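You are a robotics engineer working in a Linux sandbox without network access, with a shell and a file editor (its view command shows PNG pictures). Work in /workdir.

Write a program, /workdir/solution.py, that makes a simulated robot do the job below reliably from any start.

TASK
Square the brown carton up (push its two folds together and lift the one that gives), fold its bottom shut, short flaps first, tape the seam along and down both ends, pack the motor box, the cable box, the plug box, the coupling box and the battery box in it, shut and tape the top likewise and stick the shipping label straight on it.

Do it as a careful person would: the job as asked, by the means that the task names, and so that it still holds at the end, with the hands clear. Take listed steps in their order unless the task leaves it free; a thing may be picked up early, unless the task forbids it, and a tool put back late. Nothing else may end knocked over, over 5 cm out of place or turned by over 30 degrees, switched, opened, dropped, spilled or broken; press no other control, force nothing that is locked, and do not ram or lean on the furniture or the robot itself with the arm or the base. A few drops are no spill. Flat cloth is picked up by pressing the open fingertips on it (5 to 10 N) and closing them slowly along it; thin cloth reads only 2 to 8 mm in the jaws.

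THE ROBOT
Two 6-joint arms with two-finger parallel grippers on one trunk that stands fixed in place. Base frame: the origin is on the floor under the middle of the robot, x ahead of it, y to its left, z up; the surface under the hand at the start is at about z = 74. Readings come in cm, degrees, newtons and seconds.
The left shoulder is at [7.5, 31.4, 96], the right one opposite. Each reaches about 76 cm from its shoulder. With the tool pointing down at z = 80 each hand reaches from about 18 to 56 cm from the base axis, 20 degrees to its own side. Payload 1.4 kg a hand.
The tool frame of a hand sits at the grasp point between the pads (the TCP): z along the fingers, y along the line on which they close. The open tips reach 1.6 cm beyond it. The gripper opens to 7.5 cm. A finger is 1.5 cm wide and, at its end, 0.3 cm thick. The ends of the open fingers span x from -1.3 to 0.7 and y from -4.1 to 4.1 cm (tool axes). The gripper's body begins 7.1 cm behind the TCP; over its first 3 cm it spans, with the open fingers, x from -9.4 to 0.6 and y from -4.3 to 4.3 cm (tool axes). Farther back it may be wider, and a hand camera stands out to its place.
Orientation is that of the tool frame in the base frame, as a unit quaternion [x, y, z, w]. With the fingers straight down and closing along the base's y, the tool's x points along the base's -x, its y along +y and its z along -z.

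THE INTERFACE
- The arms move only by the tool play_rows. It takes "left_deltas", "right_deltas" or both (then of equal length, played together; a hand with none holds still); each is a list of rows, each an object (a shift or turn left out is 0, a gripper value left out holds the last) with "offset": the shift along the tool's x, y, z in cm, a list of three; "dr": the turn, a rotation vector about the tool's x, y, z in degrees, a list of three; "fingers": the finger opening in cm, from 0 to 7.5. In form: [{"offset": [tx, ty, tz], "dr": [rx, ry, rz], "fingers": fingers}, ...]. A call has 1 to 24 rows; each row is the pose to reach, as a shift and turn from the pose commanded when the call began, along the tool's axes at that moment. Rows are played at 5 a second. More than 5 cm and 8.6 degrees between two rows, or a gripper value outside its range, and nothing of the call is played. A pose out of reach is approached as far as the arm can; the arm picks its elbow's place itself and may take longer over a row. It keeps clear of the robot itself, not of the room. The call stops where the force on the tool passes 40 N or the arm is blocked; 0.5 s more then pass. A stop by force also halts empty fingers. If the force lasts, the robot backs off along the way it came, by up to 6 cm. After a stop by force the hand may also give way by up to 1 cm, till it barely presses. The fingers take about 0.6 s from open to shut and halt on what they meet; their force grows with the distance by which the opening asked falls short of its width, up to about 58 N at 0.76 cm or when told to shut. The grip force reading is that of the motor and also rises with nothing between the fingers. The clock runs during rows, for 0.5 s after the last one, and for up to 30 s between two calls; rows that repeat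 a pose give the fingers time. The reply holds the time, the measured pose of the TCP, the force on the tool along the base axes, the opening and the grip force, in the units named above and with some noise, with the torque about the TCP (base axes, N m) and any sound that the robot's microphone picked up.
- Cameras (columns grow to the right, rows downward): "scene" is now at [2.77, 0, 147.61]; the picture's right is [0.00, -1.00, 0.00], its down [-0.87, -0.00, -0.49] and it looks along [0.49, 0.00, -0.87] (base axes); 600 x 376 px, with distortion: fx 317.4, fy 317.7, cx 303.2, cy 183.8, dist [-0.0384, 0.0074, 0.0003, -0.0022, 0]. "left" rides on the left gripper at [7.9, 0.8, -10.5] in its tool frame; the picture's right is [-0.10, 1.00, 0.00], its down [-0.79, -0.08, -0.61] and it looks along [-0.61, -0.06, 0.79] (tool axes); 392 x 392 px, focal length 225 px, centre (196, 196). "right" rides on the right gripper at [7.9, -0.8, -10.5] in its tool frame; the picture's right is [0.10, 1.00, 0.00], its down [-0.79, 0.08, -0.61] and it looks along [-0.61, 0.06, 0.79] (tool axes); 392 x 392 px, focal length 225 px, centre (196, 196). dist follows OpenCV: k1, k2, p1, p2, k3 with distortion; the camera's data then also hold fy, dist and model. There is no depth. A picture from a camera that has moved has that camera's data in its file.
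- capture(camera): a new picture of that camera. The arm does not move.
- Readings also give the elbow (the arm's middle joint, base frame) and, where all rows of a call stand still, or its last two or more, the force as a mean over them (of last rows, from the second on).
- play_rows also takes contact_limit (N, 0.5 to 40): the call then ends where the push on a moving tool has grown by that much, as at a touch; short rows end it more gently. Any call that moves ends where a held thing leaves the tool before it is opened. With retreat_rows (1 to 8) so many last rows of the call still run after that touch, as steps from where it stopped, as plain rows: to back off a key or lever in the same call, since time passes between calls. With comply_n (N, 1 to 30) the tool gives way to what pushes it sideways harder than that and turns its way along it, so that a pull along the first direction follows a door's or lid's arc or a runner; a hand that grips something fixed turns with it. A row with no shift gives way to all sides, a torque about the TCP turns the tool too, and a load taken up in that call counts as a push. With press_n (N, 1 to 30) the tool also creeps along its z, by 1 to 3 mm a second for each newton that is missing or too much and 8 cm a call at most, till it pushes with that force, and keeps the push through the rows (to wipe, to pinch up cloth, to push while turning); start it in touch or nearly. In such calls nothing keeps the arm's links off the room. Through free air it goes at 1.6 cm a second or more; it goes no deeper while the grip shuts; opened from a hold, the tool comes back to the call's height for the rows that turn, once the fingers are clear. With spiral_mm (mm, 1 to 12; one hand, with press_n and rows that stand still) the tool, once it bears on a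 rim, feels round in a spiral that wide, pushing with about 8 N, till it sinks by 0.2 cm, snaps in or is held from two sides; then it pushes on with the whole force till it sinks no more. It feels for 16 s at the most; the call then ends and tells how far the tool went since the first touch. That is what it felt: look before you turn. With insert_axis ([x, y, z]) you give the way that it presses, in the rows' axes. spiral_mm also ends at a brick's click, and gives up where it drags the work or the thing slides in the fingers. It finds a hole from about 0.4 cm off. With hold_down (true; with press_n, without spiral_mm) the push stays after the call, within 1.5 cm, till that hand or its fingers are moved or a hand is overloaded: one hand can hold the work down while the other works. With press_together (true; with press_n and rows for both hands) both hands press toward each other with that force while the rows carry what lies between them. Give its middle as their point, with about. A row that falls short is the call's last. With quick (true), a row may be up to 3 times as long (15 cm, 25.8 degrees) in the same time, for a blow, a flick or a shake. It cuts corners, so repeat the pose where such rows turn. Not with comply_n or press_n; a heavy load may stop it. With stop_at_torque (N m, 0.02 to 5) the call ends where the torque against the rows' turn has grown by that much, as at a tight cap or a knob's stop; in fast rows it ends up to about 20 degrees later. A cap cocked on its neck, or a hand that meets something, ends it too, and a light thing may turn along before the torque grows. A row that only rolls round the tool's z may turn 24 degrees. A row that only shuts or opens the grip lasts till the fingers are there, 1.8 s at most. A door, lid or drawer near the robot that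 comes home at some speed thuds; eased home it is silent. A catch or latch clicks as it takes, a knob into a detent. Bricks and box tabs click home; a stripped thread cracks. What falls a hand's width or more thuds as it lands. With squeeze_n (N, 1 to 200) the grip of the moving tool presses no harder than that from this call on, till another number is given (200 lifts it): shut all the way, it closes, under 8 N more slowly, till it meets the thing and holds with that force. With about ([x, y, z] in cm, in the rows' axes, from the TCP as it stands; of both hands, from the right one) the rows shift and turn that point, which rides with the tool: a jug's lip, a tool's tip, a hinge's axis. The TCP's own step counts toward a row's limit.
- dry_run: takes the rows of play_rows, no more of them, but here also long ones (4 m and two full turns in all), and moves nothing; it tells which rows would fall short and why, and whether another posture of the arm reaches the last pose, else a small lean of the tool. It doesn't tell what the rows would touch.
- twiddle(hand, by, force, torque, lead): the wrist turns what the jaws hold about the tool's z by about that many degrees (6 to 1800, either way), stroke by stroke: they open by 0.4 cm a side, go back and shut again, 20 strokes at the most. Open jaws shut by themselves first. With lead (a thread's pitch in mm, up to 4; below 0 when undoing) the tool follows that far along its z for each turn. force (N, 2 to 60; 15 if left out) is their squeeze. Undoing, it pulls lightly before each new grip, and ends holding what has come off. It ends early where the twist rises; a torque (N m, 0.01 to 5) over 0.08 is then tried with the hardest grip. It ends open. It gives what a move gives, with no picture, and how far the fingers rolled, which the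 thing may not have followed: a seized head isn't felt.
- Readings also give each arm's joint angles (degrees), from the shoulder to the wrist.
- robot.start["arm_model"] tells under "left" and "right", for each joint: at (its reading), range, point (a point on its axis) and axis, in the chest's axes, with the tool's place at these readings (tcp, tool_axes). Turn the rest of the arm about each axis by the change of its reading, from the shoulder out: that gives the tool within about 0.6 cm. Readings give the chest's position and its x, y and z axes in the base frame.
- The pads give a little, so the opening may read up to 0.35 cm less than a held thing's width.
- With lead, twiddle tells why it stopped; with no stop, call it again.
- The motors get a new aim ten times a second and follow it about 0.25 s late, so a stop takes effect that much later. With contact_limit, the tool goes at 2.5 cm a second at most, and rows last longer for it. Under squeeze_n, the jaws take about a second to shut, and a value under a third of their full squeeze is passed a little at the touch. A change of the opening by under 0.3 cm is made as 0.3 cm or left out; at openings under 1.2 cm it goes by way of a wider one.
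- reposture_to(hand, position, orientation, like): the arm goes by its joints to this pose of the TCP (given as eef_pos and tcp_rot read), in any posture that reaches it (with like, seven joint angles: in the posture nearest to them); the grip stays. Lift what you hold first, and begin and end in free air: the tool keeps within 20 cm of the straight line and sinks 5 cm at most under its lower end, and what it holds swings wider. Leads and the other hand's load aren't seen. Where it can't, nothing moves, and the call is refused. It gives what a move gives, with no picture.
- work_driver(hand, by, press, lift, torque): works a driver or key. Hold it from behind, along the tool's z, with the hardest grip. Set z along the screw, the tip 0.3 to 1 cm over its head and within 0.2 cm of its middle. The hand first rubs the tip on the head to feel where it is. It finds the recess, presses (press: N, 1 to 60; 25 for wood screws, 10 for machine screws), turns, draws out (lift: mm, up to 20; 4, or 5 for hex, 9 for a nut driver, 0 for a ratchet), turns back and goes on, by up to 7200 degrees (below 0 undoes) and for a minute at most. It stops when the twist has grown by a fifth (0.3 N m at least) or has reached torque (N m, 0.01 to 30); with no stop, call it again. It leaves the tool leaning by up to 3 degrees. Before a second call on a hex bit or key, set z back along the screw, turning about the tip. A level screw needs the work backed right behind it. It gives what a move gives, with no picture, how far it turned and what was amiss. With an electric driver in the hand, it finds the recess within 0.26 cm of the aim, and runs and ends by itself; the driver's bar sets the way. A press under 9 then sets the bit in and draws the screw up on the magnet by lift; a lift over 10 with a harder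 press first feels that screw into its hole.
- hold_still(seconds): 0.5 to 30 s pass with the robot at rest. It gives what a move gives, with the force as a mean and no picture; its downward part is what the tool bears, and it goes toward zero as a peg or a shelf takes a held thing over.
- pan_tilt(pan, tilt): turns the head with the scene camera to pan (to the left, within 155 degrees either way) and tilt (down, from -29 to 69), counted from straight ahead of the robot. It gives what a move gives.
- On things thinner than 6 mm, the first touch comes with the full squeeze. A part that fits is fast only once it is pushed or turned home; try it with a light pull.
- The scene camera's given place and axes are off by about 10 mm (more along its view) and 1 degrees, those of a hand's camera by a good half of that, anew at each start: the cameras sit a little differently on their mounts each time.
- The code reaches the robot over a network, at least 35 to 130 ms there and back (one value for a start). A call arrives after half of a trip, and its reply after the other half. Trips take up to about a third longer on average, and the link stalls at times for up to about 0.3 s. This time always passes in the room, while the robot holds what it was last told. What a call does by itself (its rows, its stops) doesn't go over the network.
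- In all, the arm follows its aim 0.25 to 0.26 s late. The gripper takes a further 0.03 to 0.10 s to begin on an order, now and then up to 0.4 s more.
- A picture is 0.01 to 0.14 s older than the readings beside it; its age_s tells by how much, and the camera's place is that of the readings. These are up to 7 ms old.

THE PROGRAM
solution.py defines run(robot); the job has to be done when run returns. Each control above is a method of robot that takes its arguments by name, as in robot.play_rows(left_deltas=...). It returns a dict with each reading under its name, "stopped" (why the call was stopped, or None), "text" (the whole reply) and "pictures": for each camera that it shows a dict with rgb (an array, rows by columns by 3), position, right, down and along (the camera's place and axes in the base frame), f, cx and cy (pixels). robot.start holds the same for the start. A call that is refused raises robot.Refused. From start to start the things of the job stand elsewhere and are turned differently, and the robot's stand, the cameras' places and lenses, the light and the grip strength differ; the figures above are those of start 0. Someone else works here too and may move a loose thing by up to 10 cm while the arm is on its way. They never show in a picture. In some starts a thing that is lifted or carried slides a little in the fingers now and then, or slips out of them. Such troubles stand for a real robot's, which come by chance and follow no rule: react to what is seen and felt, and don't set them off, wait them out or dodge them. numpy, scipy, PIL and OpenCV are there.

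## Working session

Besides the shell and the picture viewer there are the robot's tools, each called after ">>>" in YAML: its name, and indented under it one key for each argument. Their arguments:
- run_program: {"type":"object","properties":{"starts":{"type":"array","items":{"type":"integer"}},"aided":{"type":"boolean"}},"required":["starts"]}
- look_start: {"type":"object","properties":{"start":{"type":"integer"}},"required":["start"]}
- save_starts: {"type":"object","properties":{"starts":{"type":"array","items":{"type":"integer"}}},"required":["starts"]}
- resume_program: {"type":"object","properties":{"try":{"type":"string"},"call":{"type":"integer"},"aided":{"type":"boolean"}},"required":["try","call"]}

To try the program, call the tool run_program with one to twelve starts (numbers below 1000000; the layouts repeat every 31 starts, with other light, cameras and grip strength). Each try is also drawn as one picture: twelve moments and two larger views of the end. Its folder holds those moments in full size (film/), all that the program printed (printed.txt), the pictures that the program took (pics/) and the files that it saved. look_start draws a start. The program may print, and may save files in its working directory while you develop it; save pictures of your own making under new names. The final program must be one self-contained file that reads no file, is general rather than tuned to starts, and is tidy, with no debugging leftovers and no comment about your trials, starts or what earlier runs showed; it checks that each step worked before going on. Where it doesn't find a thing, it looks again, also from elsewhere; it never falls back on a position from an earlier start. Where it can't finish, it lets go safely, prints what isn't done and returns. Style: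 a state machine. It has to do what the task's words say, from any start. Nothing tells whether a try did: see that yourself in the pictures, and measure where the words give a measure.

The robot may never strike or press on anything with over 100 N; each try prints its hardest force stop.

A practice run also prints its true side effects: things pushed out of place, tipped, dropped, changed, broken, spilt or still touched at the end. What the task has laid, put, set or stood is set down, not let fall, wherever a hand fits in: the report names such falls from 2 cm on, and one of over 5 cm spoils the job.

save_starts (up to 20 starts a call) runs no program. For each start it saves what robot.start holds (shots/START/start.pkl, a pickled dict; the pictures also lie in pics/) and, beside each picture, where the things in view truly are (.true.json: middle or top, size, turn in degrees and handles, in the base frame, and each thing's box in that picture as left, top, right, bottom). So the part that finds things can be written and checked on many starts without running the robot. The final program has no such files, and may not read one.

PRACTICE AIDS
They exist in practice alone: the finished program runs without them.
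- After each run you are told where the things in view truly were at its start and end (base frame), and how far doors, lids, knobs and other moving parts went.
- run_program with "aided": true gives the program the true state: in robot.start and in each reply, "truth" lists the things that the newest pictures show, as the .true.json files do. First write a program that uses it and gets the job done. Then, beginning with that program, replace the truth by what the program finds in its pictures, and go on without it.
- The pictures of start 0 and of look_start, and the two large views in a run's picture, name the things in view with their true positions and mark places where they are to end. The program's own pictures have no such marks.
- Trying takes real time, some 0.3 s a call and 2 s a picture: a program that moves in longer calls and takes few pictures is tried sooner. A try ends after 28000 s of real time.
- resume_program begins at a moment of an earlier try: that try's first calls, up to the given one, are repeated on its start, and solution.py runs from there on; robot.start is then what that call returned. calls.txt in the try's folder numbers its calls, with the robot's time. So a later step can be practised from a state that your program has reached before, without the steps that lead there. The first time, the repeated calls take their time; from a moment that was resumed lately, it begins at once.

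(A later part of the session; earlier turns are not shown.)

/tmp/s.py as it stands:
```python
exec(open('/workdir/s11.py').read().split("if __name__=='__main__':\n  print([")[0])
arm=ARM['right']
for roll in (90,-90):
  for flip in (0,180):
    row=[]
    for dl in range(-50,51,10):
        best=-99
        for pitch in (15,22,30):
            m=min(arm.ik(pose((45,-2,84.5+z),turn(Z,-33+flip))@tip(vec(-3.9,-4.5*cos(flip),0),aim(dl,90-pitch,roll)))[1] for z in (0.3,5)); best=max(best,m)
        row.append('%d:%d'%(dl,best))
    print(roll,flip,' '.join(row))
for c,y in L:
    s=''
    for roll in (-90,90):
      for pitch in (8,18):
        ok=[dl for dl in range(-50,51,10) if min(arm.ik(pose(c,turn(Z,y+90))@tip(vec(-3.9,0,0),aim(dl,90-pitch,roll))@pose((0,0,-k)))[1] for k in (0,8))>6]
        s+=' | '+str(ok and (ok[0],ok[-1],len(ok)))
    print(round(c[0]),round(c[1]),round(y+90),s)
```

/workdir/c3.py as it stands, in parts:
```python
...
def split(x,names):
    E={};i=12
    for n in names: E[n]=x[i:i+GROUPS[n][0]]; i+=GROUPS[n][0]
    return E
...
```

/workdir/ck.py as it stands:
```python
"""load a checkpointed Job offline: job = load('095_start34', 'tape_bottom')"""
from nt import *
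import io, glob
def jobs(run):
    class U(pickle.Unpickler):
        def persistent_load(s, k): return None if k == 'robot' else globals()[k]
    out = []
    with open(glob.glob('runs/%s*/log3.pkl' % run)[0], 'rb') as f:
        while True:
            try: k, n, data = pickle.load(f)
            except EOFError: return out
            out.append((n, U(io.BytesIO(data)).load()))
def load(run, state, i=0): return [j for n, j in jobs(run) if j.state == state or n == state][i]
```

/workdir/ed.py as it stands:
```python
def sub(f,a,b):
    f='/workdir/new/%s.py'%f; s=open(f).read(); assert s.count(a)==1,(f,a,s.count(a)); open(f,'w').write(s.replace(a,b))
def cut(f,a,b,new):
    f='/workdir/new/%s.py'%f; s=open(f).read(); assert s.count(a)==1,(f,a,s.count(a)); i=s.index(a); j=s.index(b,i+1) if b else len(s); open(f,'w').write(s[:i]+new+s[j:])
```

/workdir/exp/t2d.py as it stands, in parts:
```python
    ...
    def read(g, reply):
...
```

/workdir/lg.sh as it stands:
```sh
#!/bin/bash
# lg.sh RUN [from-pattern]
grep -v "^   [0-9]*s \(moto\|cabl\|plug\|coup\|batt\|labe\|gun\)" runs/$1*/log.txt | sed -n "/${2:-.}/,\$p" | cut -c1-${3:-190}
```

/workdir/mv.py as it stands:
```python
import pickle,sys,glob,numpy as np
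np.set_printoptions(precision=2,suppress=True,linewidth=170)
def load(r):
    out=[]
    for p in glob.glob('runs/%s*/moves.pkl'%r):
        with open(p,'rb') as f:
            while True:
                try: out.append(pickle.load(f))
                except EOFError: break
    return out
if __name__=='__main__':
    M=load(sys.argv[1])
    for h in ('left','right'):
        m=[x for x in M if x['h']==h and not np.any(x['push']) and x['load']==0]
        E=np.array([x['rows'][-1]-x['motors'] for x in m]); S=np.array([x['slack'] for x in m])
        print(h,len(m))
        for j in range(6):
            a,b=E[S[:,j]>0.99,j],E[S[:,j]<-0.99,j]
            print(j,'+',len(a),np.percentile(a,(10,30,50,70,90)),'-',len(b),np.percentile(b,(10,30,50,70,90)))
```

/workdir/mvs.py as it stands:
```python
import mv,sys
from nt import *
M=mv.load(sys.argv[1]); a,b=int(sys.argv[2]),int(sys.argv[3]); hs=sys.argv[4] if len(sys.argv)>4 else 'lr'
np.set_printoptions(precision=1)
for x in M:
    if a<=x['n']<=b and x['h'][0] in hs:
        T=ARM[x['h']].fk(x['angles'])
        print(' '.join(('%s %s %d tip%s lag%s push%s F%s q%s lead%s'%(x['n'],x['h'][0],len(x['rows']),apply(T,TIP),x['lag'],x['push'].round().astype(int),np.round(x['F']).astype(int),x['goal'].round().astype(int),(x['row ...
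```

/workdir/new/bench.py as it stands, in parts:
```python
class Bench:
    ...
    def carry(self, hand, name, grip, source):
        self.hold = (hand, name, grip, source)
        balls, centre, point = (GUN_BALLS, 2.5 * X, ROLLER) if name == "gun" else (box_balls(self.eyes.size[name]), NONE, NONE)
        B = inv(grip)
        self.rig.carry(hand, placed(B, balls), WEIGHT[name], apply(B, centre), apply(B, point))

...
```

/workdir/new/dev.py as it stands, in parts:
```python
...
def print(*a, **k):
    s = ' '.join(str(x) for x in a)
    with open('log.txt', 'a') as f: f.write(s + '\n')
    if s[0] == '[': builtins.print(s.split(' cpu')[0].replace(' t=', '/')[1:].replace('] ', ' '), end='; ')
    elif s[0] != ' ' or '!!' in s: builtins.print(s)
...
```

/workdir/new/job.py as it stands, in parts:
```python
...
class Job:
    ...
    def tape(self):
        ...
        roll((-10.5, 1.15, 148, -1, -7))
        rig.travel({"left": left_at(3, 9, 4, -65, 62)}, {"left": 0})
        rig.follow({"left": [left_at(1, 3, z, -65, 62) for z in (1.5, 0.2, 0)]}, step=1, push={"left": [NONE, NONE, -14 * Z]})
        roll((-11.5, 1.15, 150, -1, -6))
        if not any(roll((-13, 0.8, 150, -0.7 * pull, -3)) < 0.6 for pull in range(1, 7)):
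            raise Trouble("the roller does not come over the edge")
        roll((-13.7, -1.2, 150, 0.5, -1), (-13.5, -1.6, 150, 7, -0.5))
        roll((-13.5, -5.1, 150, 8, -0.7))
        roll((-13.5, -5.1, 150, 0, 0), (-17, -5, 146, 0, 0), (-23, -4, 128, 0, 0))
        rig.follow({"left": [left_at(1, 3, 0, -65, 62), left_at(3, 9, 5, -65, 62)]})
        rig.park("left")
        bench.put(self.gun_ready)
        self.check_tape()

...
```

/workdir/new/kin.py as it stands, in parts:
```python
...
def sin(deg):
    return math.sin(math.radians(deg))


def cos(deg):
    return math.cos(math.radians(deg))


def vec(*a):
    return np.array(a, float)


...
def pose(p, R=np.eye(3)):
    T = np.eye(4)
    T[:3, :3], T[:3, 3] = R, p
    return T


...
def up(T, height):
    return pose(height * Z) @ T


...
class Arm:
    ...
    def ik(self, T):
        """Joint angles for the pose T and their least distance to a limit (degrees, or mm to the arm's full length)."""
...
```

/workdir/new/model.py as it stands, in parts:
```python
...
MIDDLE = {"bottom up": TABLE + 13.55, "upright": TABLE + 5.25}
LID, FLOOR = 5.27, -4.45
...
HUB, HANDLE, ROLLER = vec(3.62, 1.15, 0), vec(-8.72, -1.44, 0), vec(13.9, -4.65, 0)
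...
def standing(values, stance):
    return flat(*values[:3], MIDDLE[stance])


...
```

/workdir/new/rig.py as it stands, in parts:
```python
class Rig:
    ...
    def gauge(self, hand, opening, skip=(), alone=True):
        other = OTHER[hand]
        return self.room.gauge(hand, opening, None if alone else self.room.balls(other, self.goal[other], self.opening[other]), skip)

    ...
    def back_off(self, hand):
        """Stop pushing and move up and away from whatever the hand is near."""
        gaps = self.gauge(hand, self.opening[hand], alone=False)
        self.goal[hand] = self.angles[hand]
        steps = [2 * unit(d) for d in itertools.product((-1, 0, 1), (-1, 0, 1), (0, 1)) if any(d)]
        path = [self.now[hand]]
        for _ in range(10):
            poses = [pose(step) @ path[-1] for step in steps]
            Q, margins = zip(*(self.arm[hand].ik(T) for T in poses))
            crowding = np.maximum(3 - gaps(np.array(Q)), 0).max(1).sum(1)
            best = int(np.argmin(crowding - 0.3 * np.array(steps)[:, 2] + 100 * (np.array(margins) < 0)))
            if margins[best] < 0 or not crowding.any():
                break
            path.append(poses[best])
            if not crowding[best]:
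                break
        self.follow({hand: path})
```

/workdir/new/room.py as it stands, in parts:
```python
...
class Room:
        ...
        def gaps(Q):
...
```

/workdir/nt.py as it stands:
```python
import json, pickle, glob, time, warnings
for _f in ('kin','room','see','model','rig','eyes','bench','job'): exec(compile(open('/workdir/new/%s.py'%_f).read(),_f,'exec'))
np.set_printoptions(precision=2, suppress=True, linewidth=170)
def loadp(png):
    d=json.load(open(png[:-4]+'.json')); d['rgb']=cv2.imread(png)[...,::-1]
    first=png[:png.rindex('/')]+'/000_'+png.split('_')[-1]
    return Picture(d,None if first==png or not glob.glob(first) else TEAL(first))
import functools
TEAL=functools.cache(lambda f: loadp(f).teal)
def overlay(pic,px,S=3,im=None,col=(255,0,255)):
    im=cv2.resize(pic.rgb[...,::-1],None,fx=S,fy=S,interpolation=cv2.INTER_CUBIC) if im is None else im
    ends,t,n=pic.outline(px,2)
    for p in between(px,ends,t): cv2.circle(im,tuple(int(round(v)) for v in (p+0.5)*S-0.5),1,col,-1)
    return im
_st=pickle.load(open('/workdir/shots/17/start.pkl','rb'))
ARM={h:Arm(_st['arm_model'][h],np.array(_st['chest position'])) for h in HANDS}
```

```bash
cd /workdir; cat > a_.py <<'E'
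import mv,ck
from nt import *
job=ck.load('116_start36',236); g=job.rig; h='right'
M=[x for x in mv.load('116_start36') if x['h']=='right' and 290<x['n']<=307]
for x in M: print(x['n'],x['goal'].round(),x['rows'][-1].round(),x['push'].round())
job.bench.carry(h,'gun',job.TAPING_GRIP,None)
def gun_at(top,x,z,pitch):
    R = np.column_stack([vec(-cos(pitch), 0, -sin(pitch)), vec(sin(pitch), 0, -cos(pitch)), -Y])
    return top @ pose(vec(x, 0, z) - R @ ROLLER, R) @ job.TAPING_GRIP
K=[(17,-4,92),(13.5,-5.3,92),(13.4,1.2,93),(12,1.6,95),(2,1.15,100),(-4,1.15,120),(-10.5,1.15,148),(-13.5,-1.6,150),(-13.5,-5.1,150),(-17,-5,146),(-23,-4,128)]
for place in ((43.5,-3,-31),(45,-3,-31),(45,-3,-36),(46,-5,-36),(45,-1,-40)):
  for st in MIDDLE:
    top=up(standing(place,st),LID)
    S=[g.arm[h].ik(gun_at(top,*k)) for k in K]
    d=g.gauge(h,2,[n for n in g.room.things if n!='trunk'])(np.array([s[0] for s in S]))
    print(place,st[:3],'J1',[round(s[0][0]) for s in S[6:]],'m',[round(s[1]) for s in S],'mast',d[6:,:,1].min(1).round(1),'plate',d[6:,:,0].min().round(1),'own',d[...,2].min().round(1))
E
python3 a_.py; grep -h "blocked" runs/102*/log.txt | cut -c1-300 | head -1
```

```text
292 [  8.  23.  84.   6.  40. -20.] [  9.  19.  84.  -1.  39. -19.] [0. 0. 0.]
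293 [  8.  23.  84.   6.  40. -20.] [  9.  19.  84.   3.  39. -22.] [0. 0. 0.]
294 [  8.  23.  84.   6.  40. -20.] [  9.  19.  84.  -1.  39. -20.] [0. 0. 0.]
295 [  9.  20.  81.  12.  41. -20.] [12. 16. 78. 17. 34. -9.] [-6.  3.  1.]
296 [ 12.  15.  80.  16.  44. -21.] [ 13.  11.  79.  10.  44. -22.] [-0.  0.  0.]
297 [ 26.  -4. 103.   8.  59. -19.] [ 27.  -5. 104.   9.  59. -18.] [-1.  0. -8.]
299 [ 55. -17. 120.  -1.  90. -31.] [ 55. -17. 121.   1.  90. -29.] [-1.  0. -8.]
300 [ 89.  -6. 131. -25. 130. -52.] [ 90.  -5. 131. -27. 129. -49.] [-1.  0. -7.]
303 [ 92.  -4. 131. -27. 133. -54.] [ 93.  -3. 131. -30. 132. -51.] [-1.  0. -6.]
304 [ 94.  -2. 130. -27. 135. -53.] [ 95.  -2. 127. -32. 136. -52.] [-1.  0. -3.]
305 [ 95.   1. 133. -33. 136. -53.] [ 93.   1. 133. -34. 143. -60.] [ 6. -3. -0.]
306 [ 94.   8. 136. -43. 135. -53.] [ 91.   8. 136. -43. 142. -62.] [ 7. -4. -1.]
(43.5, -3, -31) bot J1 [88, 93, 93, 96, 95] m [41, 44, 45, 47, 63, 57, 45, 40, 40, 37, 42] mast [4.1 1.7 1.7 0.1 0.5] plate 3.7 own 18.6
(43.5, -3, -31) upr J1 [88, 93, 93, 96, 95] m [41, 44, 45, 47, 55, 41, 38, 30, 22, 30, 42] mast [4.1 1.7 1.7 0.1 0.5] plate -2.5 own 17.3
(45, -3, -31) bot J1 [85, 90, 90, 94, 93] m [41, 43, 44, 47, 61, 59, 48, 42, 42, 40, 44] mast [5.3 2.9 2.9 1.3 1.7] plate 5.2 own 18.6
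(45, -3, -31) upr J1 [85, 90, 90, 94, 93] m [41, 43, 44, 47, 58, 42, 37, 30, 21, 29, 44] mast [5.3 2.9 2.9 1.3 1.7] plate -1.7 own 17.3
(45, -3, -36) bot J1 [84, 89, 89, 92, 91] m [45, 48, 49, 51, 68, 61, 43, 38, 38, 36, 41] mast [5.8 3.5 3.5 2.  2.3] plate 5.9 own 19.9
(45, -3, -36) upr J1 [84, 89, 89, 92, 91] m [45, 48, 49, 51, 56, 45, 40, 34, 26, 34, 41] mast [5.7 3.4 3.4 2.  2.3] plate -1.7 own 18.5
(46, -5, -36) bot J1 [82, 88, 88, 91, 90] m [43, 45, 46, 49, 64, 59, 45, 40, 40, 38, 42] mast [6.5 4.2 4.2 2.8 3.2] plate 6.2 own 19.2
(46, -5, -36) upr J1 [82, 88, 88, 91, 90] m [43, 45, 46, 49, 57, 43, 38, 31, 23, 31, 42] mast [6.5 4.2 4.2 2.8 3.2] plate -1.6 own 17.9
(45, -1, -40) bot J1 [84, 88, 88, 91, 90] m [51, 54, 55, 58, 75, 67, 40, 35, 35, 34, 38] mast [5.6 3.9 3.6 2.5 3. ] plate 6.0 own 21.3
(45, -1, -40) upr J1 [84, 88, 88, 91, 90] m [51, 54, 55, 58, 58, 51, 40, 35, 33, 34, 38] mast [5.6 3.4 3.2 2.3 2.7] plate -1.7 own 19.8
   !! call 154 stopped: stopped in row 1 (right hand): the arm was blocked (hand on something outside); the commanded pose is now the measured one
```

```bash
cd /workdir; sed -i 's/^for place in .*/for place in ((44,0,-38),(44,-1,-38),(43.5,-1,-41),(44,-1,-35)):/; /^for x in M/d' a_.py; python3 a_.py; for P in "(43.5, -3, -31), (43, 0, -33)" "(44, -1, -38), (44, -1, -38)" "(43.5, -1, -41), (43.5, -1, -41)"; do sed -i -E "s/(ACROSS, TAPING, PACKING, LABELLING = \(42, 0, -90\), ).*(, \(48, 3, 25\))/\1$P\2/" new/job.py; echo $P; python3 dry.py 17 -v | cut -c1-700 | sed 's/.*turn_over/turn_over/'; done
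```

```text
(44, 0, -38) bot J1 [86, 90, 90, 93, 92] m [50, 54, 55, 58, 74, 66, 40, 35, 35, 34, 38] mast [4.8 2.9 2.9 1.4 1.8] plate 5.8 own 21.2
(44, 0, -38) upr J1 [86, 90, 90, 93, 92] m [50, 54, 55, 58, 57, 51, 40, 35, 33, 34, 38] mast [4.8 2.6 2.5 1.4 1.8] plate -1.8 own 19.7
(44, -1, -38) bot J1 [86, 90, 90, 93, 92] m [49, 53, 53, 56, 73, 64, 40, 35, 35, 34, 38] mast [4.9 2.9 2.9 1.4 1.8] plate 5.8 own 20.9
(44, -1, -38) upr J1 [86, 90, 90, 93, 92] m [49, 53, 53, 56, 56, 49, 40, 35, 31, 34, 38] mast [4.8 2.8 2.5 1.4 1.8] plate -1.8 own 19.4
(43.5, -1, -41) bot J1 [86, 90, 90, 92, 92] m [52, 56, 57, 60, 72, 66, 37, 33, 33, 31, 36] mast [4.8 3.1 2.8 1.7 2.1] plate 5.8 own 21.0
(43.5, -1, -41) upr J1 [86, 90, 90, 92, 92] m [52, 56, 57, 60, 55, 50, 37, 33, 33, 31, 36] mast [4.7 2.6 2.4 1.5 1.9] plate -2.0 own 19.6
(44, -1, -35) bot J1 [86, 91, 91, 94, 93] m [47, 50, 51, 53, 70, 63, 42, 38, 38, 36, 40] mast [4.9 2.5 2.5 1.  1.4] plate 5.1 own 20.4
(44, -1, -35) upr J1 [86, 91, 91, 94, 93] m [47, 50, 51, 53, 57, 47, 41, 35, 28, 36, 40] mast [4.7 2.5 2.5 1.  1.4] plate -2.1 own 18.9
(43.5, -3, -31), (43, 0, -33)
turn_over(m20 c3.0 a24.2) bottom_short(m29 c5.3 a4.1) bottom_long(m22 c2.1 a0.5) tape_bottom(m22 c-0.2 a2.3) turn_upright(m25 c2.2 a17.2) pack(m13 c5.1 a34.3) top_short(m15 c-2.2 a1.5) top_long(m25 c4.5 a2.2) tape_top(m21 c-2.5 a2.3) label(m18 c1.3 a3.2) return_gun(m28 c5.1 a52.1) | mot plu cou cab bat  / mot cab plu cou bat  
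(44, -1, -38), (44, -1, -38)
turn_over(m20 c3.0 a24.2) bottom_short(m29 c5.3 a4.1) bottom_long(m24 c2.1 a0.5) tape_bottom(m22 c4.3 a2.9) | mot plu cou cab bat   FAIL tape_bottom: the left hand cannot reach [52.  6. 97.]
(43.5, -1, -41), (43.5, -1, -41)
turn_over(m20 c3.0 a24.2) bottom_short(m29 c5.3 a4.1) bottom_long(m18 c2.1 a0.5) tape_bottom(m22 c4.2 a3.1) | mot plu cou cab bat   FAIL tape_bottom: the left hand cannot reach [52.  5. 97.]
```

```bash
cd /workdir; cat new/eyes.py
```

```text
class Eyes:
    """Finds the things of the job by laying their outlines on the edges in pictures."""
    CARD = "brown tape"
    HEAD_TILT = 58
    SLANT = 0.65  # the flat carton seems to slope away by so many degrees, its near edges being in shade

    # The joints' ranges for looking with a hand, and how far off its aim the target may lie: at ease, and failing that.
    VIEWING = (((-60, -35, 30, -30, 35, -100), (55, 60, 150, 80, 135, 100), 13), ((-50, -20, 30, -30, 12, -110), (50, 65, 140, 82, 120, 110), 21))

    def __init__(self, rig):
        self.rig = rig
        pics = {name: Picture(pic) for name, pic in rig.robot.start["pictures"].items()}
        self.teal = {name: pic.teal for name, pic in pics.items()}
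        self.seat = {h: inv(rig.ideal[h].fk(rig.motors[h])) @ pics[h].T for h in HANDS}
        self.mount = {name: np.eye(4) for name in ("scene",) + HANDS}
        self.size = {name: size for name, (size, _) in BOXES.items()}
        self.table = None

    def capture(self, name):
        """A picture with its camera's true pose; one from a hand also holds the joints' readings."""
        rig = self.rig
        pic = Picture(rig.robot.capture(camera=name)["pictures"][name], self.teal[name])
        if name in HANDS:
            q = rig.ideal[name].ik(pic.T @ inv(self.seat[name]))[0]
            pic.readings = q + rig.give(name, q)
            pic.hand = rig.arm[name].fk(pic.readings + rig.bias[name])
            pic.T = pic.hand @ self.seat[name]
        pic.T = pic.T @ self.mount[name]
        return pic

    def viewpoints(self, hand, target, count, face):
        """Joint angles, as unlike as may be, at which the hand's camera looks past the fingers at a target that faces this way."""
        rig = self.rig
        for low, high, cone in self.VIEWING:
            Q = rig.room.random.uniform(low, high, (150000, 6))
            _, tcp, R = rig.arm[hand].frames(Q)
            line = target - tcp - R @ self.seat[hand][:3, 3]
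            way = np.linalg.norm(line, axis=1)
            ahead = R @ self.seat[hand][:3, :3] @ unit((0, -0.3, 1))
            Q = Q[((ahead * line).sum(1) > cos(cone) * way) & (way > 26) & (way < 46) & (line @ face < -(0.45 + 0.15 * face[2]) * way)]
            Q = Q[rig.gauge(hand, 7.5, alone=False)(Q).min((1, 2)) > 3] if len(Q) else Q
            if len(Q) > 3 * count:
                break
        if not len(Q):
            return []
        chosen = [Q[np.argmin(np.abs(Q - np.median(Q, 0)).sum(1))]]
        while len(chosen) < count:
            chosen.append(Q[np.argmax(np.linalg.norm((Q[:, None] - chosen) * Room.WEIGHT ** 0.5, axis=2).min(1))])
        return chosen

    def views(self, hand, target, count, face=Z):
        """Pictures of the target from the hand's camera, each from elsewhere."""
        rig = self.rig
        ahead = self.viewpoints(hand, target, count, face)
        while ahead:
            rig.travel({hand: ahead.pop(int(np.argmin([np.abs(q - rig.goal[hand]).sum() for q in ahead])))}, {hand: 7.5})
            rig.wait(0.5)
            yield self.capture(hand)

    def calibrate(self):
        """Measure how the cameras sit and how far the joints lie from their readings, on views of the flat carton. Gives its values."""
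        rig = self.rig
        self.mount["scene"] = np.eye(4)
        rig.read(rig.robot.pan_tilt(pan=0, tilt=self.HEAD_TILT))
        rig.wait(0.5)
        before = self.capture("scene")
        place = self.flat_carton(before)
        if place is None:
            raise Trouble("the flat carton is not to be seen")
        pics = []
        for h in HANDS:
            pics += [(h, pic) for pic in self.views(h, vec(*place[:2], TABLE), 7)]
            rig.park(h)
        after = self.capture("scene")
        again = self.flat_carton(after)
        if again is None or np.abs(again - place).max() > 0.5:
            raise Trouble("the carton was moved while it was measured")
        return self.reconcile(place, after, pics)

    def reconcile(self, place, scene, pics):
        """Fit the carton's place and slant, the head camera's error, and each arm's joint errors, foot and camera mount."""
        rig = self.rig

        def arms(x):
            return {h: (v[:6], rig.shift(h, v[:6]) + v[6:9], nudge(v[9:])) for h, v in zip(HANDS, x[12:].reshape(2, 15))}

        def draw(x):
            points = apply(pose((*x[:2], TABLE)) @ nudge(vec(0, 0, *x[3:6], 0)) @ pose((0, 0, -TABLE)), corners(lying_blocks((0, 0, x[2], 2))))
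            errors, px = arms(x), [scene.project(points, scene.T @ nudge(x[6:12]))]
            for h, pic in pics:
                bias, shift, mount = errors[h]
                px.append(pic.project(points, pose(shift) @ rig.ideal[h].fk(pic.readings + bias) @ self.seat[h] @ mount))
            return px
        sights = [(pic, "brown", "table") for pic in [scene] + [pic for _, pic in pics]]
        arm = (0.5, 0.4, 0.6, 2.2, 1.6, 1.7, 0.15, 0.1, 0.1, 0.35, 0.35, 0.7, 0.35, 0.35, 0.45)
        x, misfits = fit(draw, sights, (*place[:3], 0, 0, self.SLANT, *np.zeros(36)), (4, 4, 3, 0.1, 0.2, 0.2, 0.6, 0.6, 1.7, 0.6, 0.6, 0.7) + arm * 2,
                         (40, 40, 30, 20, 12, 8, 5, 4, 3, 3), 3)
        if np.mean([len(m) > 50 and np.median(np.abs(m)) < 1.5 for m in misfits]) < 0.7:
            raise Trouble("the views of the carton do not agree")
        self.mount["scene"] = nudge(x[6:12])
        for h, (bias, shift, self.mount[h]) in arms(x).items():
            rig.correct(h, bias, shift)
        return vec(*x[:3], 2)

    def flat_carton(self, pic):
        """Place, yaw and corner angle of the flat carton, in a picture whose camera is known only roughly."""
        for px in pic.patches("brown", 2000):
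            (x, y), sides, angle = cv2.minAreaRect(pic.on_level(px, TABLE + 0.8)[:, :2].astype(np.float32))
            if 35 < max(sides) < 48 and 22 < min(sides) < 33:
                yaw = wrap(angle + 90 * (sides[0] > sides[1]), 180)
                return vec(x - 8.5 * sin(yaw), y + 8.5 * cos(yaw), yaw, 2)
        return None

    def surroundings(self, pic):
        """Note the table's outline, and give blocks for the white board that stands at its back."""
        self.table = cv2.convexHull(pic.on_level(pic.patches("table")[0], TABLE)[:, :2].astype(np.float32))
        for px in pic.patches("white", 2500):
            p = pic.on_level(px, TABLE)
            foot = p[p[:, 0] < np.percentile(p[:, 0], 1) + 8]
            if foot[:, 0].min() > 55:
                x, (low, high) = np.percentile(foot[:, 0], 3), np.percentile(foot[:, 1], (0, 100))
                return [block(pose((x + 12, (low + high) / 2, TABLE + 15)), (24, high - low, 30))]
        return []

    def inside_table(self, p):
        return cv2.pointPolygonTest(self.table, (float(p[0]), float(p[1])), True)

    def middles(self, pic, colours, height, areas, taken=(), glare=""):
        """Where on the table the patches of these colours lie whose size, in square cm, is in the given range; not in the blocks taken.

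        glare names colours that part of a patch may show instead."""
        for px in pic.patches(colours + glare):
            p = pic.on_level(px.mean(0), height)
            area = len(px) * (apply(inv(pic.T), p)[2] / pic.f[0]) ** 2
            if areas[0] < area < areas[1] and sample(pic.mask(colours), px).sum() > 6:
                if self.inside_table(p) > -2 and not (taken and distances(p, taken).min() < 1):
                    yield tuple((2 * p[:2]).round() / 2)

    def carton(self, pic, shape, guess, spread, angles):
        """The values of the carton's shape near the guess or, failing that, with one of these corner angles anywhere its colour is."""
        sight, reaches = (pic, self.CARD, "table white"), (20, 14, 9, 6, 4, 3, 2, 2)
        score, values = match(sight, shape, [guess], spread, reaches)
        if score < 0.62 and angles:
            guesses = [guess]
            for angle in angles:
                middle = corners(shape(vec(*guess[:3], angle, *guess[4:]))).mean((0, 1))
                guesses += [vec(*(guess[:2] + p - middle[:2]), guess[2] + yaw, angle, *guess[4:])
                            for p in self.middles(pic, self.CARD, middle[2], (200, 2000)) for yaw in (0, -25, 25, -50, 50)]
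            score, values = match(sight, shape, guesses, spread, reaches)
        return values if score > 0.45 else None

    def thing(self, pic, name, near=None, taken=()):
        """The pose of a box, the gun or the label: about the pose near, or else anywhere but in the blocks taken."""
        guesses = None if near is None else [(*near[:2, 3], bearing(near[:3, 0]))]
        if name in BOXES:
            return self.box(pic, name, guesses, taken)
        return self.gun(pic, guesses) if name == "gun" else self.label(pic, guesses, taken)

    def level(self, sight, shape, height, guesses, spread, reaches):
        """How well a thing that lies level at this height fits, and its pose. Seen from a hand, the height may be a little off."""
        spread = (*spread, 0.01 if sight[0].hand is None else 0.3)
        score, values = match(sight, lambda v: shape(flat(*v)), [(*guess, height) for guess in guesses], spread, reaches)
        return (score, flat(*values)) if score and abs(values[3] - height) < 1.5 else (0, None)

    def box(self, pic, name, guesses, taken):
        """Glare may make a box look grey or brown. One that has fallen may lie on another side; then its size is noted anew."""
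        size, colour = self.size[name], BOXES[name][1]
        sights = (pic, colour + " grey", "table brown"), (pic, colour + " grey brown tape", "table")

        def laid(size, *search):
            return max(((*self.level(sight, lambda T: [block(T, size)], TABLE + size[2] / 2, *search), size) for sight in sights), key=first)
        if guesses:
            score, T, _ = laid(size, guesses, (1, 1, 8), (14, 9, 6, 4, 3, 2))
            return T if score > 0.55 else None
        areas = size[0] * size[1] * vec(0.25, 3)
        middles = {p for glare in ("", " grey brown") for p in self.middles(pic, colour, TABLE + 0.7 * size[2], areas, taken, glare)}
        search = [(*p, yaw) for p in middles for yaw in range(0, 180, 30)], (2, 2, 25), (6, 5, 4, 3, 2, 2)
        best = laid(size, *search)
        if best[0] < 0.7:
            sides = [s for s in itertools.permutations(size) if s[2] < 7.5 and (s[0] > s[1]) == (size[0] > size[1])]
            best = max((laid(s, *search) for s in sides), key=lambda found: found[0] + 0.12 * (found[2] == size))
        if best[0] < 0.55:
            return None
        self.size[name] = best[2]
        return best[1]

    def gun(self, pic, guesses):
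        if not guesses:
            middles = np.array(list(self.middles(pic, "red", GUN_HEIGHT + 2, (8, 70))))
            pairs = [(hub, bearing(hub - handle) - bearing(HUB - HANDLE)) for hub, handle in itertools.permutations(middles, 2)
                     if 9 < np.linalg.norm(hub - handle) < 16]
            guesses = [(*(hub - (turn(Z, yaw) @ HUB)[:2]), yaw) for hub, yaw in pairs]
        sight = (pic, "red", "table tape brown orange")
        score, values = match(sight, lambda v: red_parts(flat(*v, GUN_HEIGHT)), guesses, (1.5, 1.5, 6), (14, 9, 6, 4, 3, 2))
        return flat(*values, GUN_HEIGHT) if score > 0.5 else None

    def label(self, pic, guesses, taken):
        guesses = guesses or [(*p, yaw) for p in self.middles(pic, "paper", LABEL_HEIGHT, (35, 130), taken) for yaw in (0, -30, 30, -60, 60)]
        score, T = self.level((pic, "paper", "not paper"), lambda T: [block(T, LABEL)], LABEL_HEIGHT, guesses, (2, 2, 20), (8, 6, 4, 3, 2, 2))
        return T if score > 0.5 else None

    def taped(self, pic, points, across):
        """Whether there is tape at all of these points: it shows less blue than the card on either side of it."""
        blue = sample(pic.tint[..., 1], pic.project(points[:, None] + np.outer((-5.5, 5.5, -1.2, 0, 1.2), across)))
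        return (blue[:, :2].min(1) - blue[:, 2:].min(1)).min() > 0.12

    def held(self, hand, name, grip):
        """The tool's pose in the frame of the box or gun that it holds, which may have slid or turned between the pads."""
        pic = self.capture(hand)
        sight = (pic, "orange tape yellow", "not orange tape yellow red") if name == "gun" else (pic, BOXES[name][1] + " white", "table brown")

        def shape(values):
            T = pic.hand @ nudge(values) @ inv(grip)
            return disc(T @ pose(HUB), 5.33, 4.8) if name == "gun" else [block(T, self.size[name])]
        guesses = [(0, 0, 0, 0, angle, 0) for angle in (0, -8, 8)]
        score, values = match(sight, shape, guesses, (0.6, 0.15, 0.4, 0.7, 5, 0.7), (30, 20, 12, 8, 5, 3, 3))
        return grip @ inv(nudge(values)) if score > 0.35 else None
```

```bash
cd /workdir; cat > a_.py <<'E'
import ck,glob
from nt import *
seen=set()
for r in sorted(glob.glob('runs/1[01]*_start*'))+sorted(glob.glob('runs/09[5-9]*_start*')):
    n=int(r.split('start')[1])%31
    if n in seen: continue
    try:
        with open(r+'/log3.pkl','rb') as f: pass
        j=ck.load(r[5:],'square')
        for T,h in j.room.things['board']: print(n,'x',(T[0,3]-h[0]).round(),'y',(T[1,3]-h[1]).round(),(T[1,3]+h[1]).round(),end=' | ')
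        seen.add(n)
    except BaseException as e: pass
E
python3 a_.py; echo; python3 - <<'E'
import cv2,numpy as np
im=[cv2.imread(f'/workdir/shots/{n}/pics/000_scene.png')[:230,60:540] for n in range(20)]
im=[cv2.resize(i,(320,153)) for i in im]
cv2.imwrite('/workdir/view/a.png',np.vstack([np.hstack(im[4*i:4*i+4]) for i in range(5)]))
E
```

```text
7 x 79.0 y -18.0 27.0 | 0 x 71.0 y -18.0 27.0 | 1 x 72.0 y -5.0 39.0 | 2 x 74.0 y -18.0 26.0 | 3 x 78.0 y -20.0 24.0 | 4 x 82.0 y -19.0 26.0 | 5 x 73.0 y -22.0 23.0 | 8 x 75.0 y -7.0 37.0 | 
```

View /workdir/view/a.png

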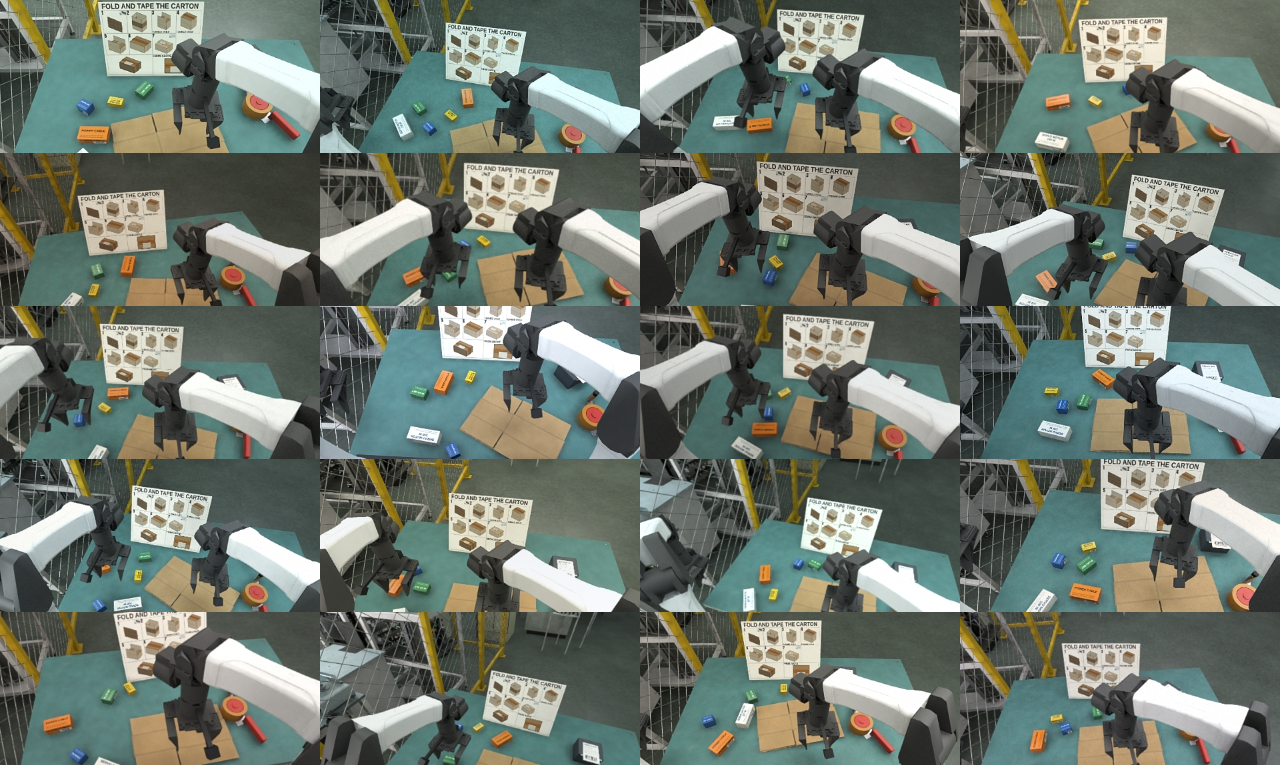

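```bash
cd /workdir; python3 - <<'E'
from ed import *
import re
s=open('new/job.py').read()
s=re.sub(r'(ACROSS, TAPING, PACKING, LABELLING = \(42, 0, -90\), ).*(, \(48, 3, 25\))',r'\1(45, -2, -33), (43, 0, -33)\2',s); open('new/job.py','w').write(s)
sub('job','(-17, -5, 146, 0, 0), (-23, -4, 128, 0, 0))','(-16.5, -5, 144, 0, 0), (-22.5, -4, 124, 0, 0))')
sub('rig','crowding = np.maximum(3 - gaps(np.array(Q)), 0).max(1).sum(1)','''crowding = np.maximum(3 - gaps(np.array(Q)), 0).max(1)
            crowding = crowding.sum(1) + 3 * crowding[:, [1, 2, -2, -1]].sum(1)''')
sub('rig','"""Stop pushing and move up and away from whatever the hand is near."""','"""Stop pushing and move up and away from whatever the hand is near, and most of all from the robot itself."""')
E
./lg.sh 116_start33 "] label" 200 | head -30; python3 mvs.py 116_start33 622 645 r
```

```text
[611 t=1132] label cpu72
   614s carton [ 43  -3 -30  92  90  93  92  90]  q0.85
   626s carton [48  2 22 90 90 94 92 90]  q0.88
   627s carton [48  3 22 89 90 95 92 90]  q0.89
   631H labe(64 -38 0)e(-0.6 0.2 -0.6 0) q0.96
   !! call 637 stopped: stopped in row 1 (right hand): the force on the tool passed its limit at 40 N (the readings are from after the stop); the commanded pose is now the measured one
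Could not stick the label on: a move was cut short (stopped in row 1 (right hand): the force on the tool passed its limit at 40 N (the readings are from after the stop); the commanded pose is now the 
[644 t=1192] label cpu75
   645s carton [48  2 22 89 91 96 92 90]  q0.92
   646s carton [48  2 22 89 91 97 92 90]  q0.89
   648H labe(64 -38 -2)e(-0.4 0.3 -0.6 0) q0.92
   674s carton [48  2 22 89 91 97 92 90]  q0.84
[675 t=1264] return_gun cpu79
   676s carton [48  2 22 89 91 98 92 90]  q0.84
   679H gun(40 -52 34)e(-0.5 -0.4 0.0 0) q0.85
   695s carton [48  2 22 89 91 99 92 90]  q0.84
The carton is packed, taped and labelled.
622 r 7 tip[39.7 -10.3 81.4] lag[0.1 0.7 0.2] push[6 9 0] F[-8 -11 2] q[36 14 150 -33 111 45] lead[2 0 -3 -7 -3 2]
623 r 22 tip[52.5 -5.2 81.6] lag[-0. 0.2 0.5] push[-4 10 0] F[-3 -9 4] q[17 41 100 -3 55 -5] lead[3 2 0 0 -9 1]
624 r 7 tip[54.1 -9.2 80.9] lag[0.1 -0.2 -0.2] push[0 0 0] F[-8 -1 1] q[12 43 97 2 52 -10] lead[0 2 -2 2 -2 -1]
625 r 18 tip[23.8 -51.2 93.8] lag[0.1 -0.1 0. ] push[0 0 0] F[4 -3 1] q[-50 0 110 60 90 0] lead[0 -1 1 1 1 1]
628 r 23 tip[55.9 -37.4 81.3] lag[0.1 0.1 -0.3] push[0 0 0] F[2 0 3] q[ 1 43 133 -64 104 -84] lead[0 1 1 -2 1 -1]
629 r 2 tip[55.9 -37.5 81.9] lag[0.1 0. 0.3] push[0 0 0] F[4 0 -4] q[ 1 43 133 -64 104 -84] lead[0 -2 1 -1 1 -1]
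630 r 2 tip[55.7 -37.5 81.4] lag[-0.1 0. -0.2] push[0 0 0] F[3 -1 -4] q[ 1 43 133 -64 104 -84] lead[0 -2 1 2 1 1]
632 r 2 tip[58.4 -37.8 80.4] lag[0.1 0.2 -0.2] push[0 0 0] F[-4 0 4] q[ 1 47 126 -60 104 -84] lead[0 1 -1 2 1 1]
633 r 2 tip[58.3 -37.8 80.3] lag[-0. 0.1 -0.3] push[0 0 0] F[-1 0 -4] q[ 1 47 126 -60 104 -84] lead[0 -2 -1 1 1 -1]
634 r 2 tip[58.7 -37.6 81.1] lag[0.4 0.3 0.5] push[0 0 0] F[0 0 -4] q[ 1 47 126 -60 104 -84] lead[0 -2 -1 -1 -1 1]
635 r 2 tip[58.2 -37.8 80.7] lag[-0.1 0.1 0.1] push[0 0 0] F[2 -1 2] q[ 1 47 126 -60 104 -84] lead[0 1 0 0 1 0]
636 r 3 tip[61.1 -37.9 80.3] lag[0. 0.1 0.1] push[0 0 0] F[-6 1 3] q[ 1 51 118 -56 104 -84] lead[0 1 -1 2 1 1]
640 r 2 tip[61.5 -37.8 81.4] lag[-0. -0. -0.1] push[0 0 0] F[1 0 0] q[ 1 51 118 -59 106 -85] lead[0 0 0 0 0 0]
641 r 5 tip[60.2 -37.8 84.7] lag[0.1 -0. -0.1] push[0 0 0] F[5 0 -5] q[ 1 42 123 -55 106 -85] lead[0 -2 1 2 0 0]
642 r 23 tip[24. -51.4 93.4] lag[0.4 -0.3 -0.3] push[0 0 0] F[0 2 -4] q[-50 0 110 60 90 0] lead[-1 -2 -1 1 -1 1]
```

```bash
cd /workdir; ls runs/116_start33/pics | grep png | tail -22 | tr '\n' ' '; cat lastpics.py; sed -n '630,642p' runs/116_start33/calls.txt | tr '\n' ';'
```

```text
592_scene.png 593_scene.png 595_right.png 608_scene.png 609_right.png 638_scene.png 639_scene.png 642_left.png 646_right.png 650_scene.png 654_scene.png 662_scene.png 663_scene.png 667_right.png 681_scene.png 682_scene.png 684_right.png 694_scene.png 710_scene.png 712_scene.png 715_right.png 731_scene.png import cv2,glob,numpy as np,sys
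d=sys.argv[1]; items=[]
for a in sys.argv[2:]:
    cam,i=a.split(':'); f=sorted(glob.glob(f'runs/{d}*/pics/*_{cam}.png'))[int(i)]; im=cv2.imread(f)
    im=cv2.resize(im[50:290,190:430],(480,480),interpolation=cv2.INTER_CUBIC) if cam=='scene' else cv2.resize(im,(480,480))
    cv2.putText(im,f.split('/')[-1],(4,16),0,0.5,(0,255,255),1); items.append(im)
while len(items)>3 and len(items)%3: items.append(items[0]*0)
cv2.imwrite('view/a.png',np.vstack([np.hstack(items[k:k+3]) for k in range(0,len(items),3)]))
630 1173.0 s play_rows;631 1173.1 s capture;632 1174.3 s play_rows;633 1175.3 s play_rows;634 1176.4 s play_rows;635 1177.4 s play_rows;636 1178.7 s play_rows;637 1179.8 s play_rows;638 1180.9 s play_rows;639 1181.8 s play_rows;640 1183.0 s play_rows;641 1184.7 s play_rows;642 1190.2 s play_rows;
```

```bash
cd /workdir; python3 lastpics.py 116_start33 right:-3 right:-2 scene:-1; python3 mvs.py 116_start33 647 658 r; python3 - <<'E'
import json
for f in ('667','684'):
    d=json.load(open(f'/workdir/runs/116_start33/pics/{f}_right.json')); print({k:v for k,v in d.items() if k in('position','along')})
E
```

```text
647 r 23 tip[56. -37.3 81.6] lag[0. 0.1 0.1] push[0 0 0] F[2 -1 4] q[ 2 43 132 -63 106 -83] lead[0 2 0 -2 -1 -1]
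649 r 2 tip[58.7 -37.5 81.1] lag[0.1 0.2 0.4] push[0 0 0] F[-5 -1 4] q[ 2 47 124 -59 107 -83] lead[0 2 -1 2 1 1]
650 r 2 tip[58.3 -37.6 80.1] lag[-0.3 0.1 -0.6] push[0 0 0] F[-4 -1 5] q[ 2 47 124 -59 107 -83] lead[0 1 -1 1 1 1]
651 r 2 tip[58.6 -37.5 80.7] lag[-0. 0.2 0. ] push[0 0 0] F[-1 -1 -4] q[ 2 47 124 -59 107 -83] lead[0 -2 -1 -1 1 0]
652 r 2 tip[58.6 -37.8 80.7] lag[-0. -0.1 -0.1] push[0 0 0] F[-1 1 -4] q[ 2 47 124 -59 107 -83] lead[-1 -1 -2 2 -1 -1]
653 r 3 tip[61.3 -37.8 80.5] lag[-0. -0. 0.2] push[0 0 0] F[-6 2 4] q[ 1 51 117 -55 107 -83] lead[-1 1 -1 2 -1 -1]
654 r 6 tip[61.8 -37.9 81.5] lag[0.4 -0.1 1.2] push[0 0 0] F[-6 1 5] q[ 1 51 117 -55 107 -83] lead[-1 2 -1 3 -2 1]
655 r 11 tip[53.5 -37.7 86.6] lag[0.2 -0.1 -0.1] push[0 0 0] F[4 -1 -3] q[ 2 29 139 -55 108 -83] lead[0 -2 1 1 1 1]
656 r 12 tip[47.8 -2. 93.7] lag[-0.1 0.2 0.3] push[0 0 0] F[-4 -6 2] q[51 26 122 -34 131 -74] lead[0 1 -1 1 1 -1]
657 r 2 tip[47.8 -2.1 93.5] lag[-0.1 0.1 0.1] push[0 0 0] F[-3 -7 2] q[51 26 122 -34 131 -74] lead[0 1 -1 1 1 -1]
{'position': [42.65, -42.85, 85.79], 'along': [0.8476, 0.405, -0.3428]}
{'position': [42.99, -42.37, 86.09], 'along': [0.8519, 0.3939, -0.3454]}
```

View /workdir/view/a.png

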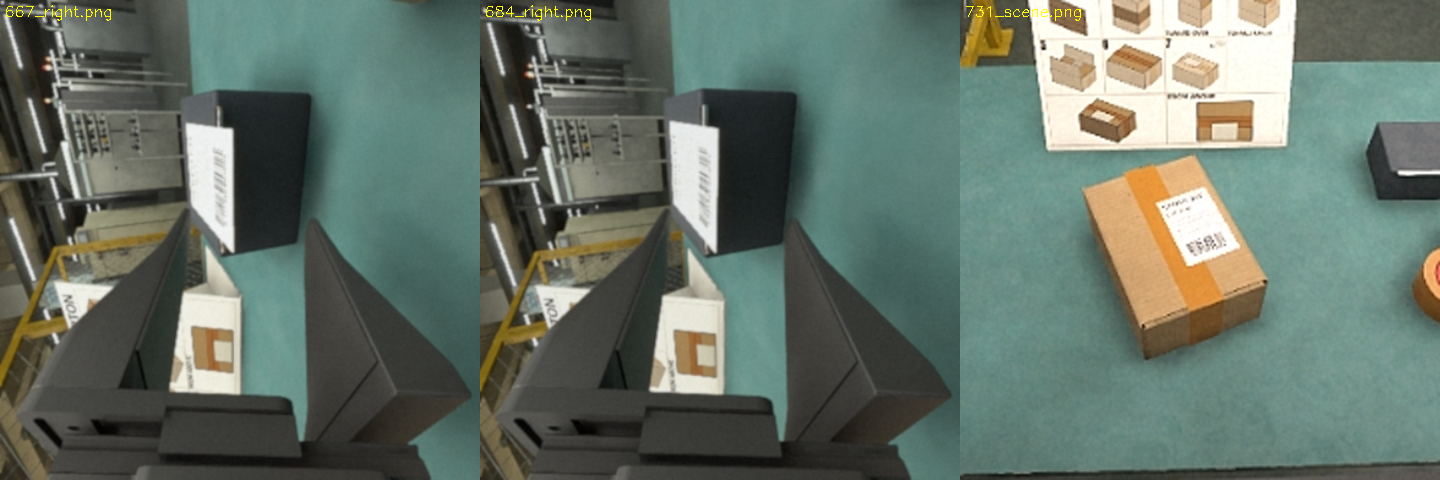

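```bash
cd /workdir; cat > a_.py <<'E'
import mv,glob,re
from nt import *
for r in sorted(glob.glob('runs/1[01]*_start*')+glob.glob('runs/09*_start*')):
    try: L=open(r+'/log.txt').read()
    except Exception: continue
    for m in re.finditer(r'(\d+)H (labe\S* \S* \S*e\(.*\))',L):
        n=int(m.group(1)); M=[x for x in mv.load(r[5:]) if x['h']=='right' and n<x['n']<n+8 and len(x['rows'])==6]
        print(r[5:],m.group(2),[(x['lag'],np.round(x['F'])) for x in M[:1]])
E
python3 a_.py
```

```text
116_start33 labe(64 -38 0)e(-0.6 0.2 -0.6 0) []
116_start33 labe(64 -38 -2)e(-0.4 0.3 -0.6 0) [(array([ 0.42, -0.11,  1.17]), array([-6.,  1.,  5.]))]
116_start35 labe(78 -36 -1)e(-0.5 0.2 -0.8 1) [(array([0.45, 0.28, 1.21]), array([-8., -0.,  5.]))]
```

```bash
cd /workdir; grep -H "^Could not" runs/*/log.txt | sed 's/runs.//; s/.log.txt//' | cut -c1-130 | awk -F: '{print $1":"$2":"$3}' | grep -v "cut short" | tail -40; grep -il "someone\|moved" runs/*/printed.txt | head; ls runs/116_start35
```

```text
071_start48:Could not fold the bottom's short flaps: the left hand cannot reach [70. 15. 92.].
071_start48:Could not fold the bottom's short flaps: the left hand cannot reach [55. 10. 91.].
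075_start48:Could not tape the top: no tape came off along the far end.
078_start48:Could not stick the label on: the carton does not come to its place.
080_start31:Could not fold the bottom's short flaps: the near flap does not give.
080_start31:Could not fold the bottom's short flaps: the carton is no longer where it was.
080_start31:Could not fold the bottom's short flaps: the carton is no longer where it was.
080_start32:Could not pack the boxes: the plug box cannot be got at.
080_start32:Could not pack the boxes: the plug box cannot be got at.
080_start33:Could not fold the bottom's short flaps: the near flap does not give.
080_start33:Could not fold the bottom's short flaps: the hands cannot get at the carton's sides.
080_start35:Could not make room for the carton: the left hand cannot reach [76.  2. 77.].
081_start31:Could not fold the bottom's short flaps: the hands cannot get at the carton's sides.
082_start31:Could not fold the bottom's short flaps: the carton is no longer where it was.
088_start38:Could not find the things: the cable is not to be seen.
088_start38:Could not square the carton up: its corners stand at 10 degrees.
088_start38:Could not tape the bottom: the tape does not hold the whole seam.
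088_start42:Could not tape the top: the tape does not hold the whole seam.
091_start38:Could not tape the bottom: the tape does not hold the whole seam.
094_start38:Could not find the things: the cable is not to be seen.
095_start31:Could not fold the bottom's short flaps: the carton is no longer where it was.
095_start31:Could not fold the bottom's short flaps: the hands cannot get at the carton's sides.
095_start34:Could not tape the bottom: there is no tape down the far end.
095_start34:Could not tape the bottom: there is no tape down the far end.
095_start38:Could not square the carton up: its corners stand at 108 degrees.
095_start38:Could not square the carton up: the right hand cannot reach [57.  4. 93.].
095_start38:Could not square the carton up: the right hand cannot reach [57.  4. 93.].
095_start39:Could not tape the bottom: there is no tape down the far end.
095_start39:Could not tape the bottom: there is no tape down the far end.
116_start31:Could not fold the bottom's short flaps: the hands cannot get at the carton's sides.
116_start31:Could not fold the bottom's short flaps: the hands cannot get at the carton's sides.
116_start31:Could not fold the bottom's short flaps: the hands cannot get at the carton's sides.
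116_start32:Could not square the carton up: its folds do not give.
116_start32:Could not square the carton up: its corners stand at 2 degrees.
116_start33:Could not pack the boxes: the battery has slid in the fingers.
116_start34:Could not fold the bottom's short flaps: the hands cannot get at the carton's sides.
116_start34:Could not fold the bottom's short flaps: the hands cannot get at the carton's sides.
116_start35:Could not make room for the carton: the plug is no longer where it was.
116_start36:Could not square the carton up: its folds do not give.
124_start32:Could not square the carton up: its folds do not give.
runs/048_start48/printed.txt
runs/049_start48/printed.txt
runs/050_start48/printed.txt
runs/051_start48/printed.txt
calls.txt
film
film.png
log.txt
log3.pkl
moves.pkl
pics
printed.txt
sights.pkl
solution.py
```

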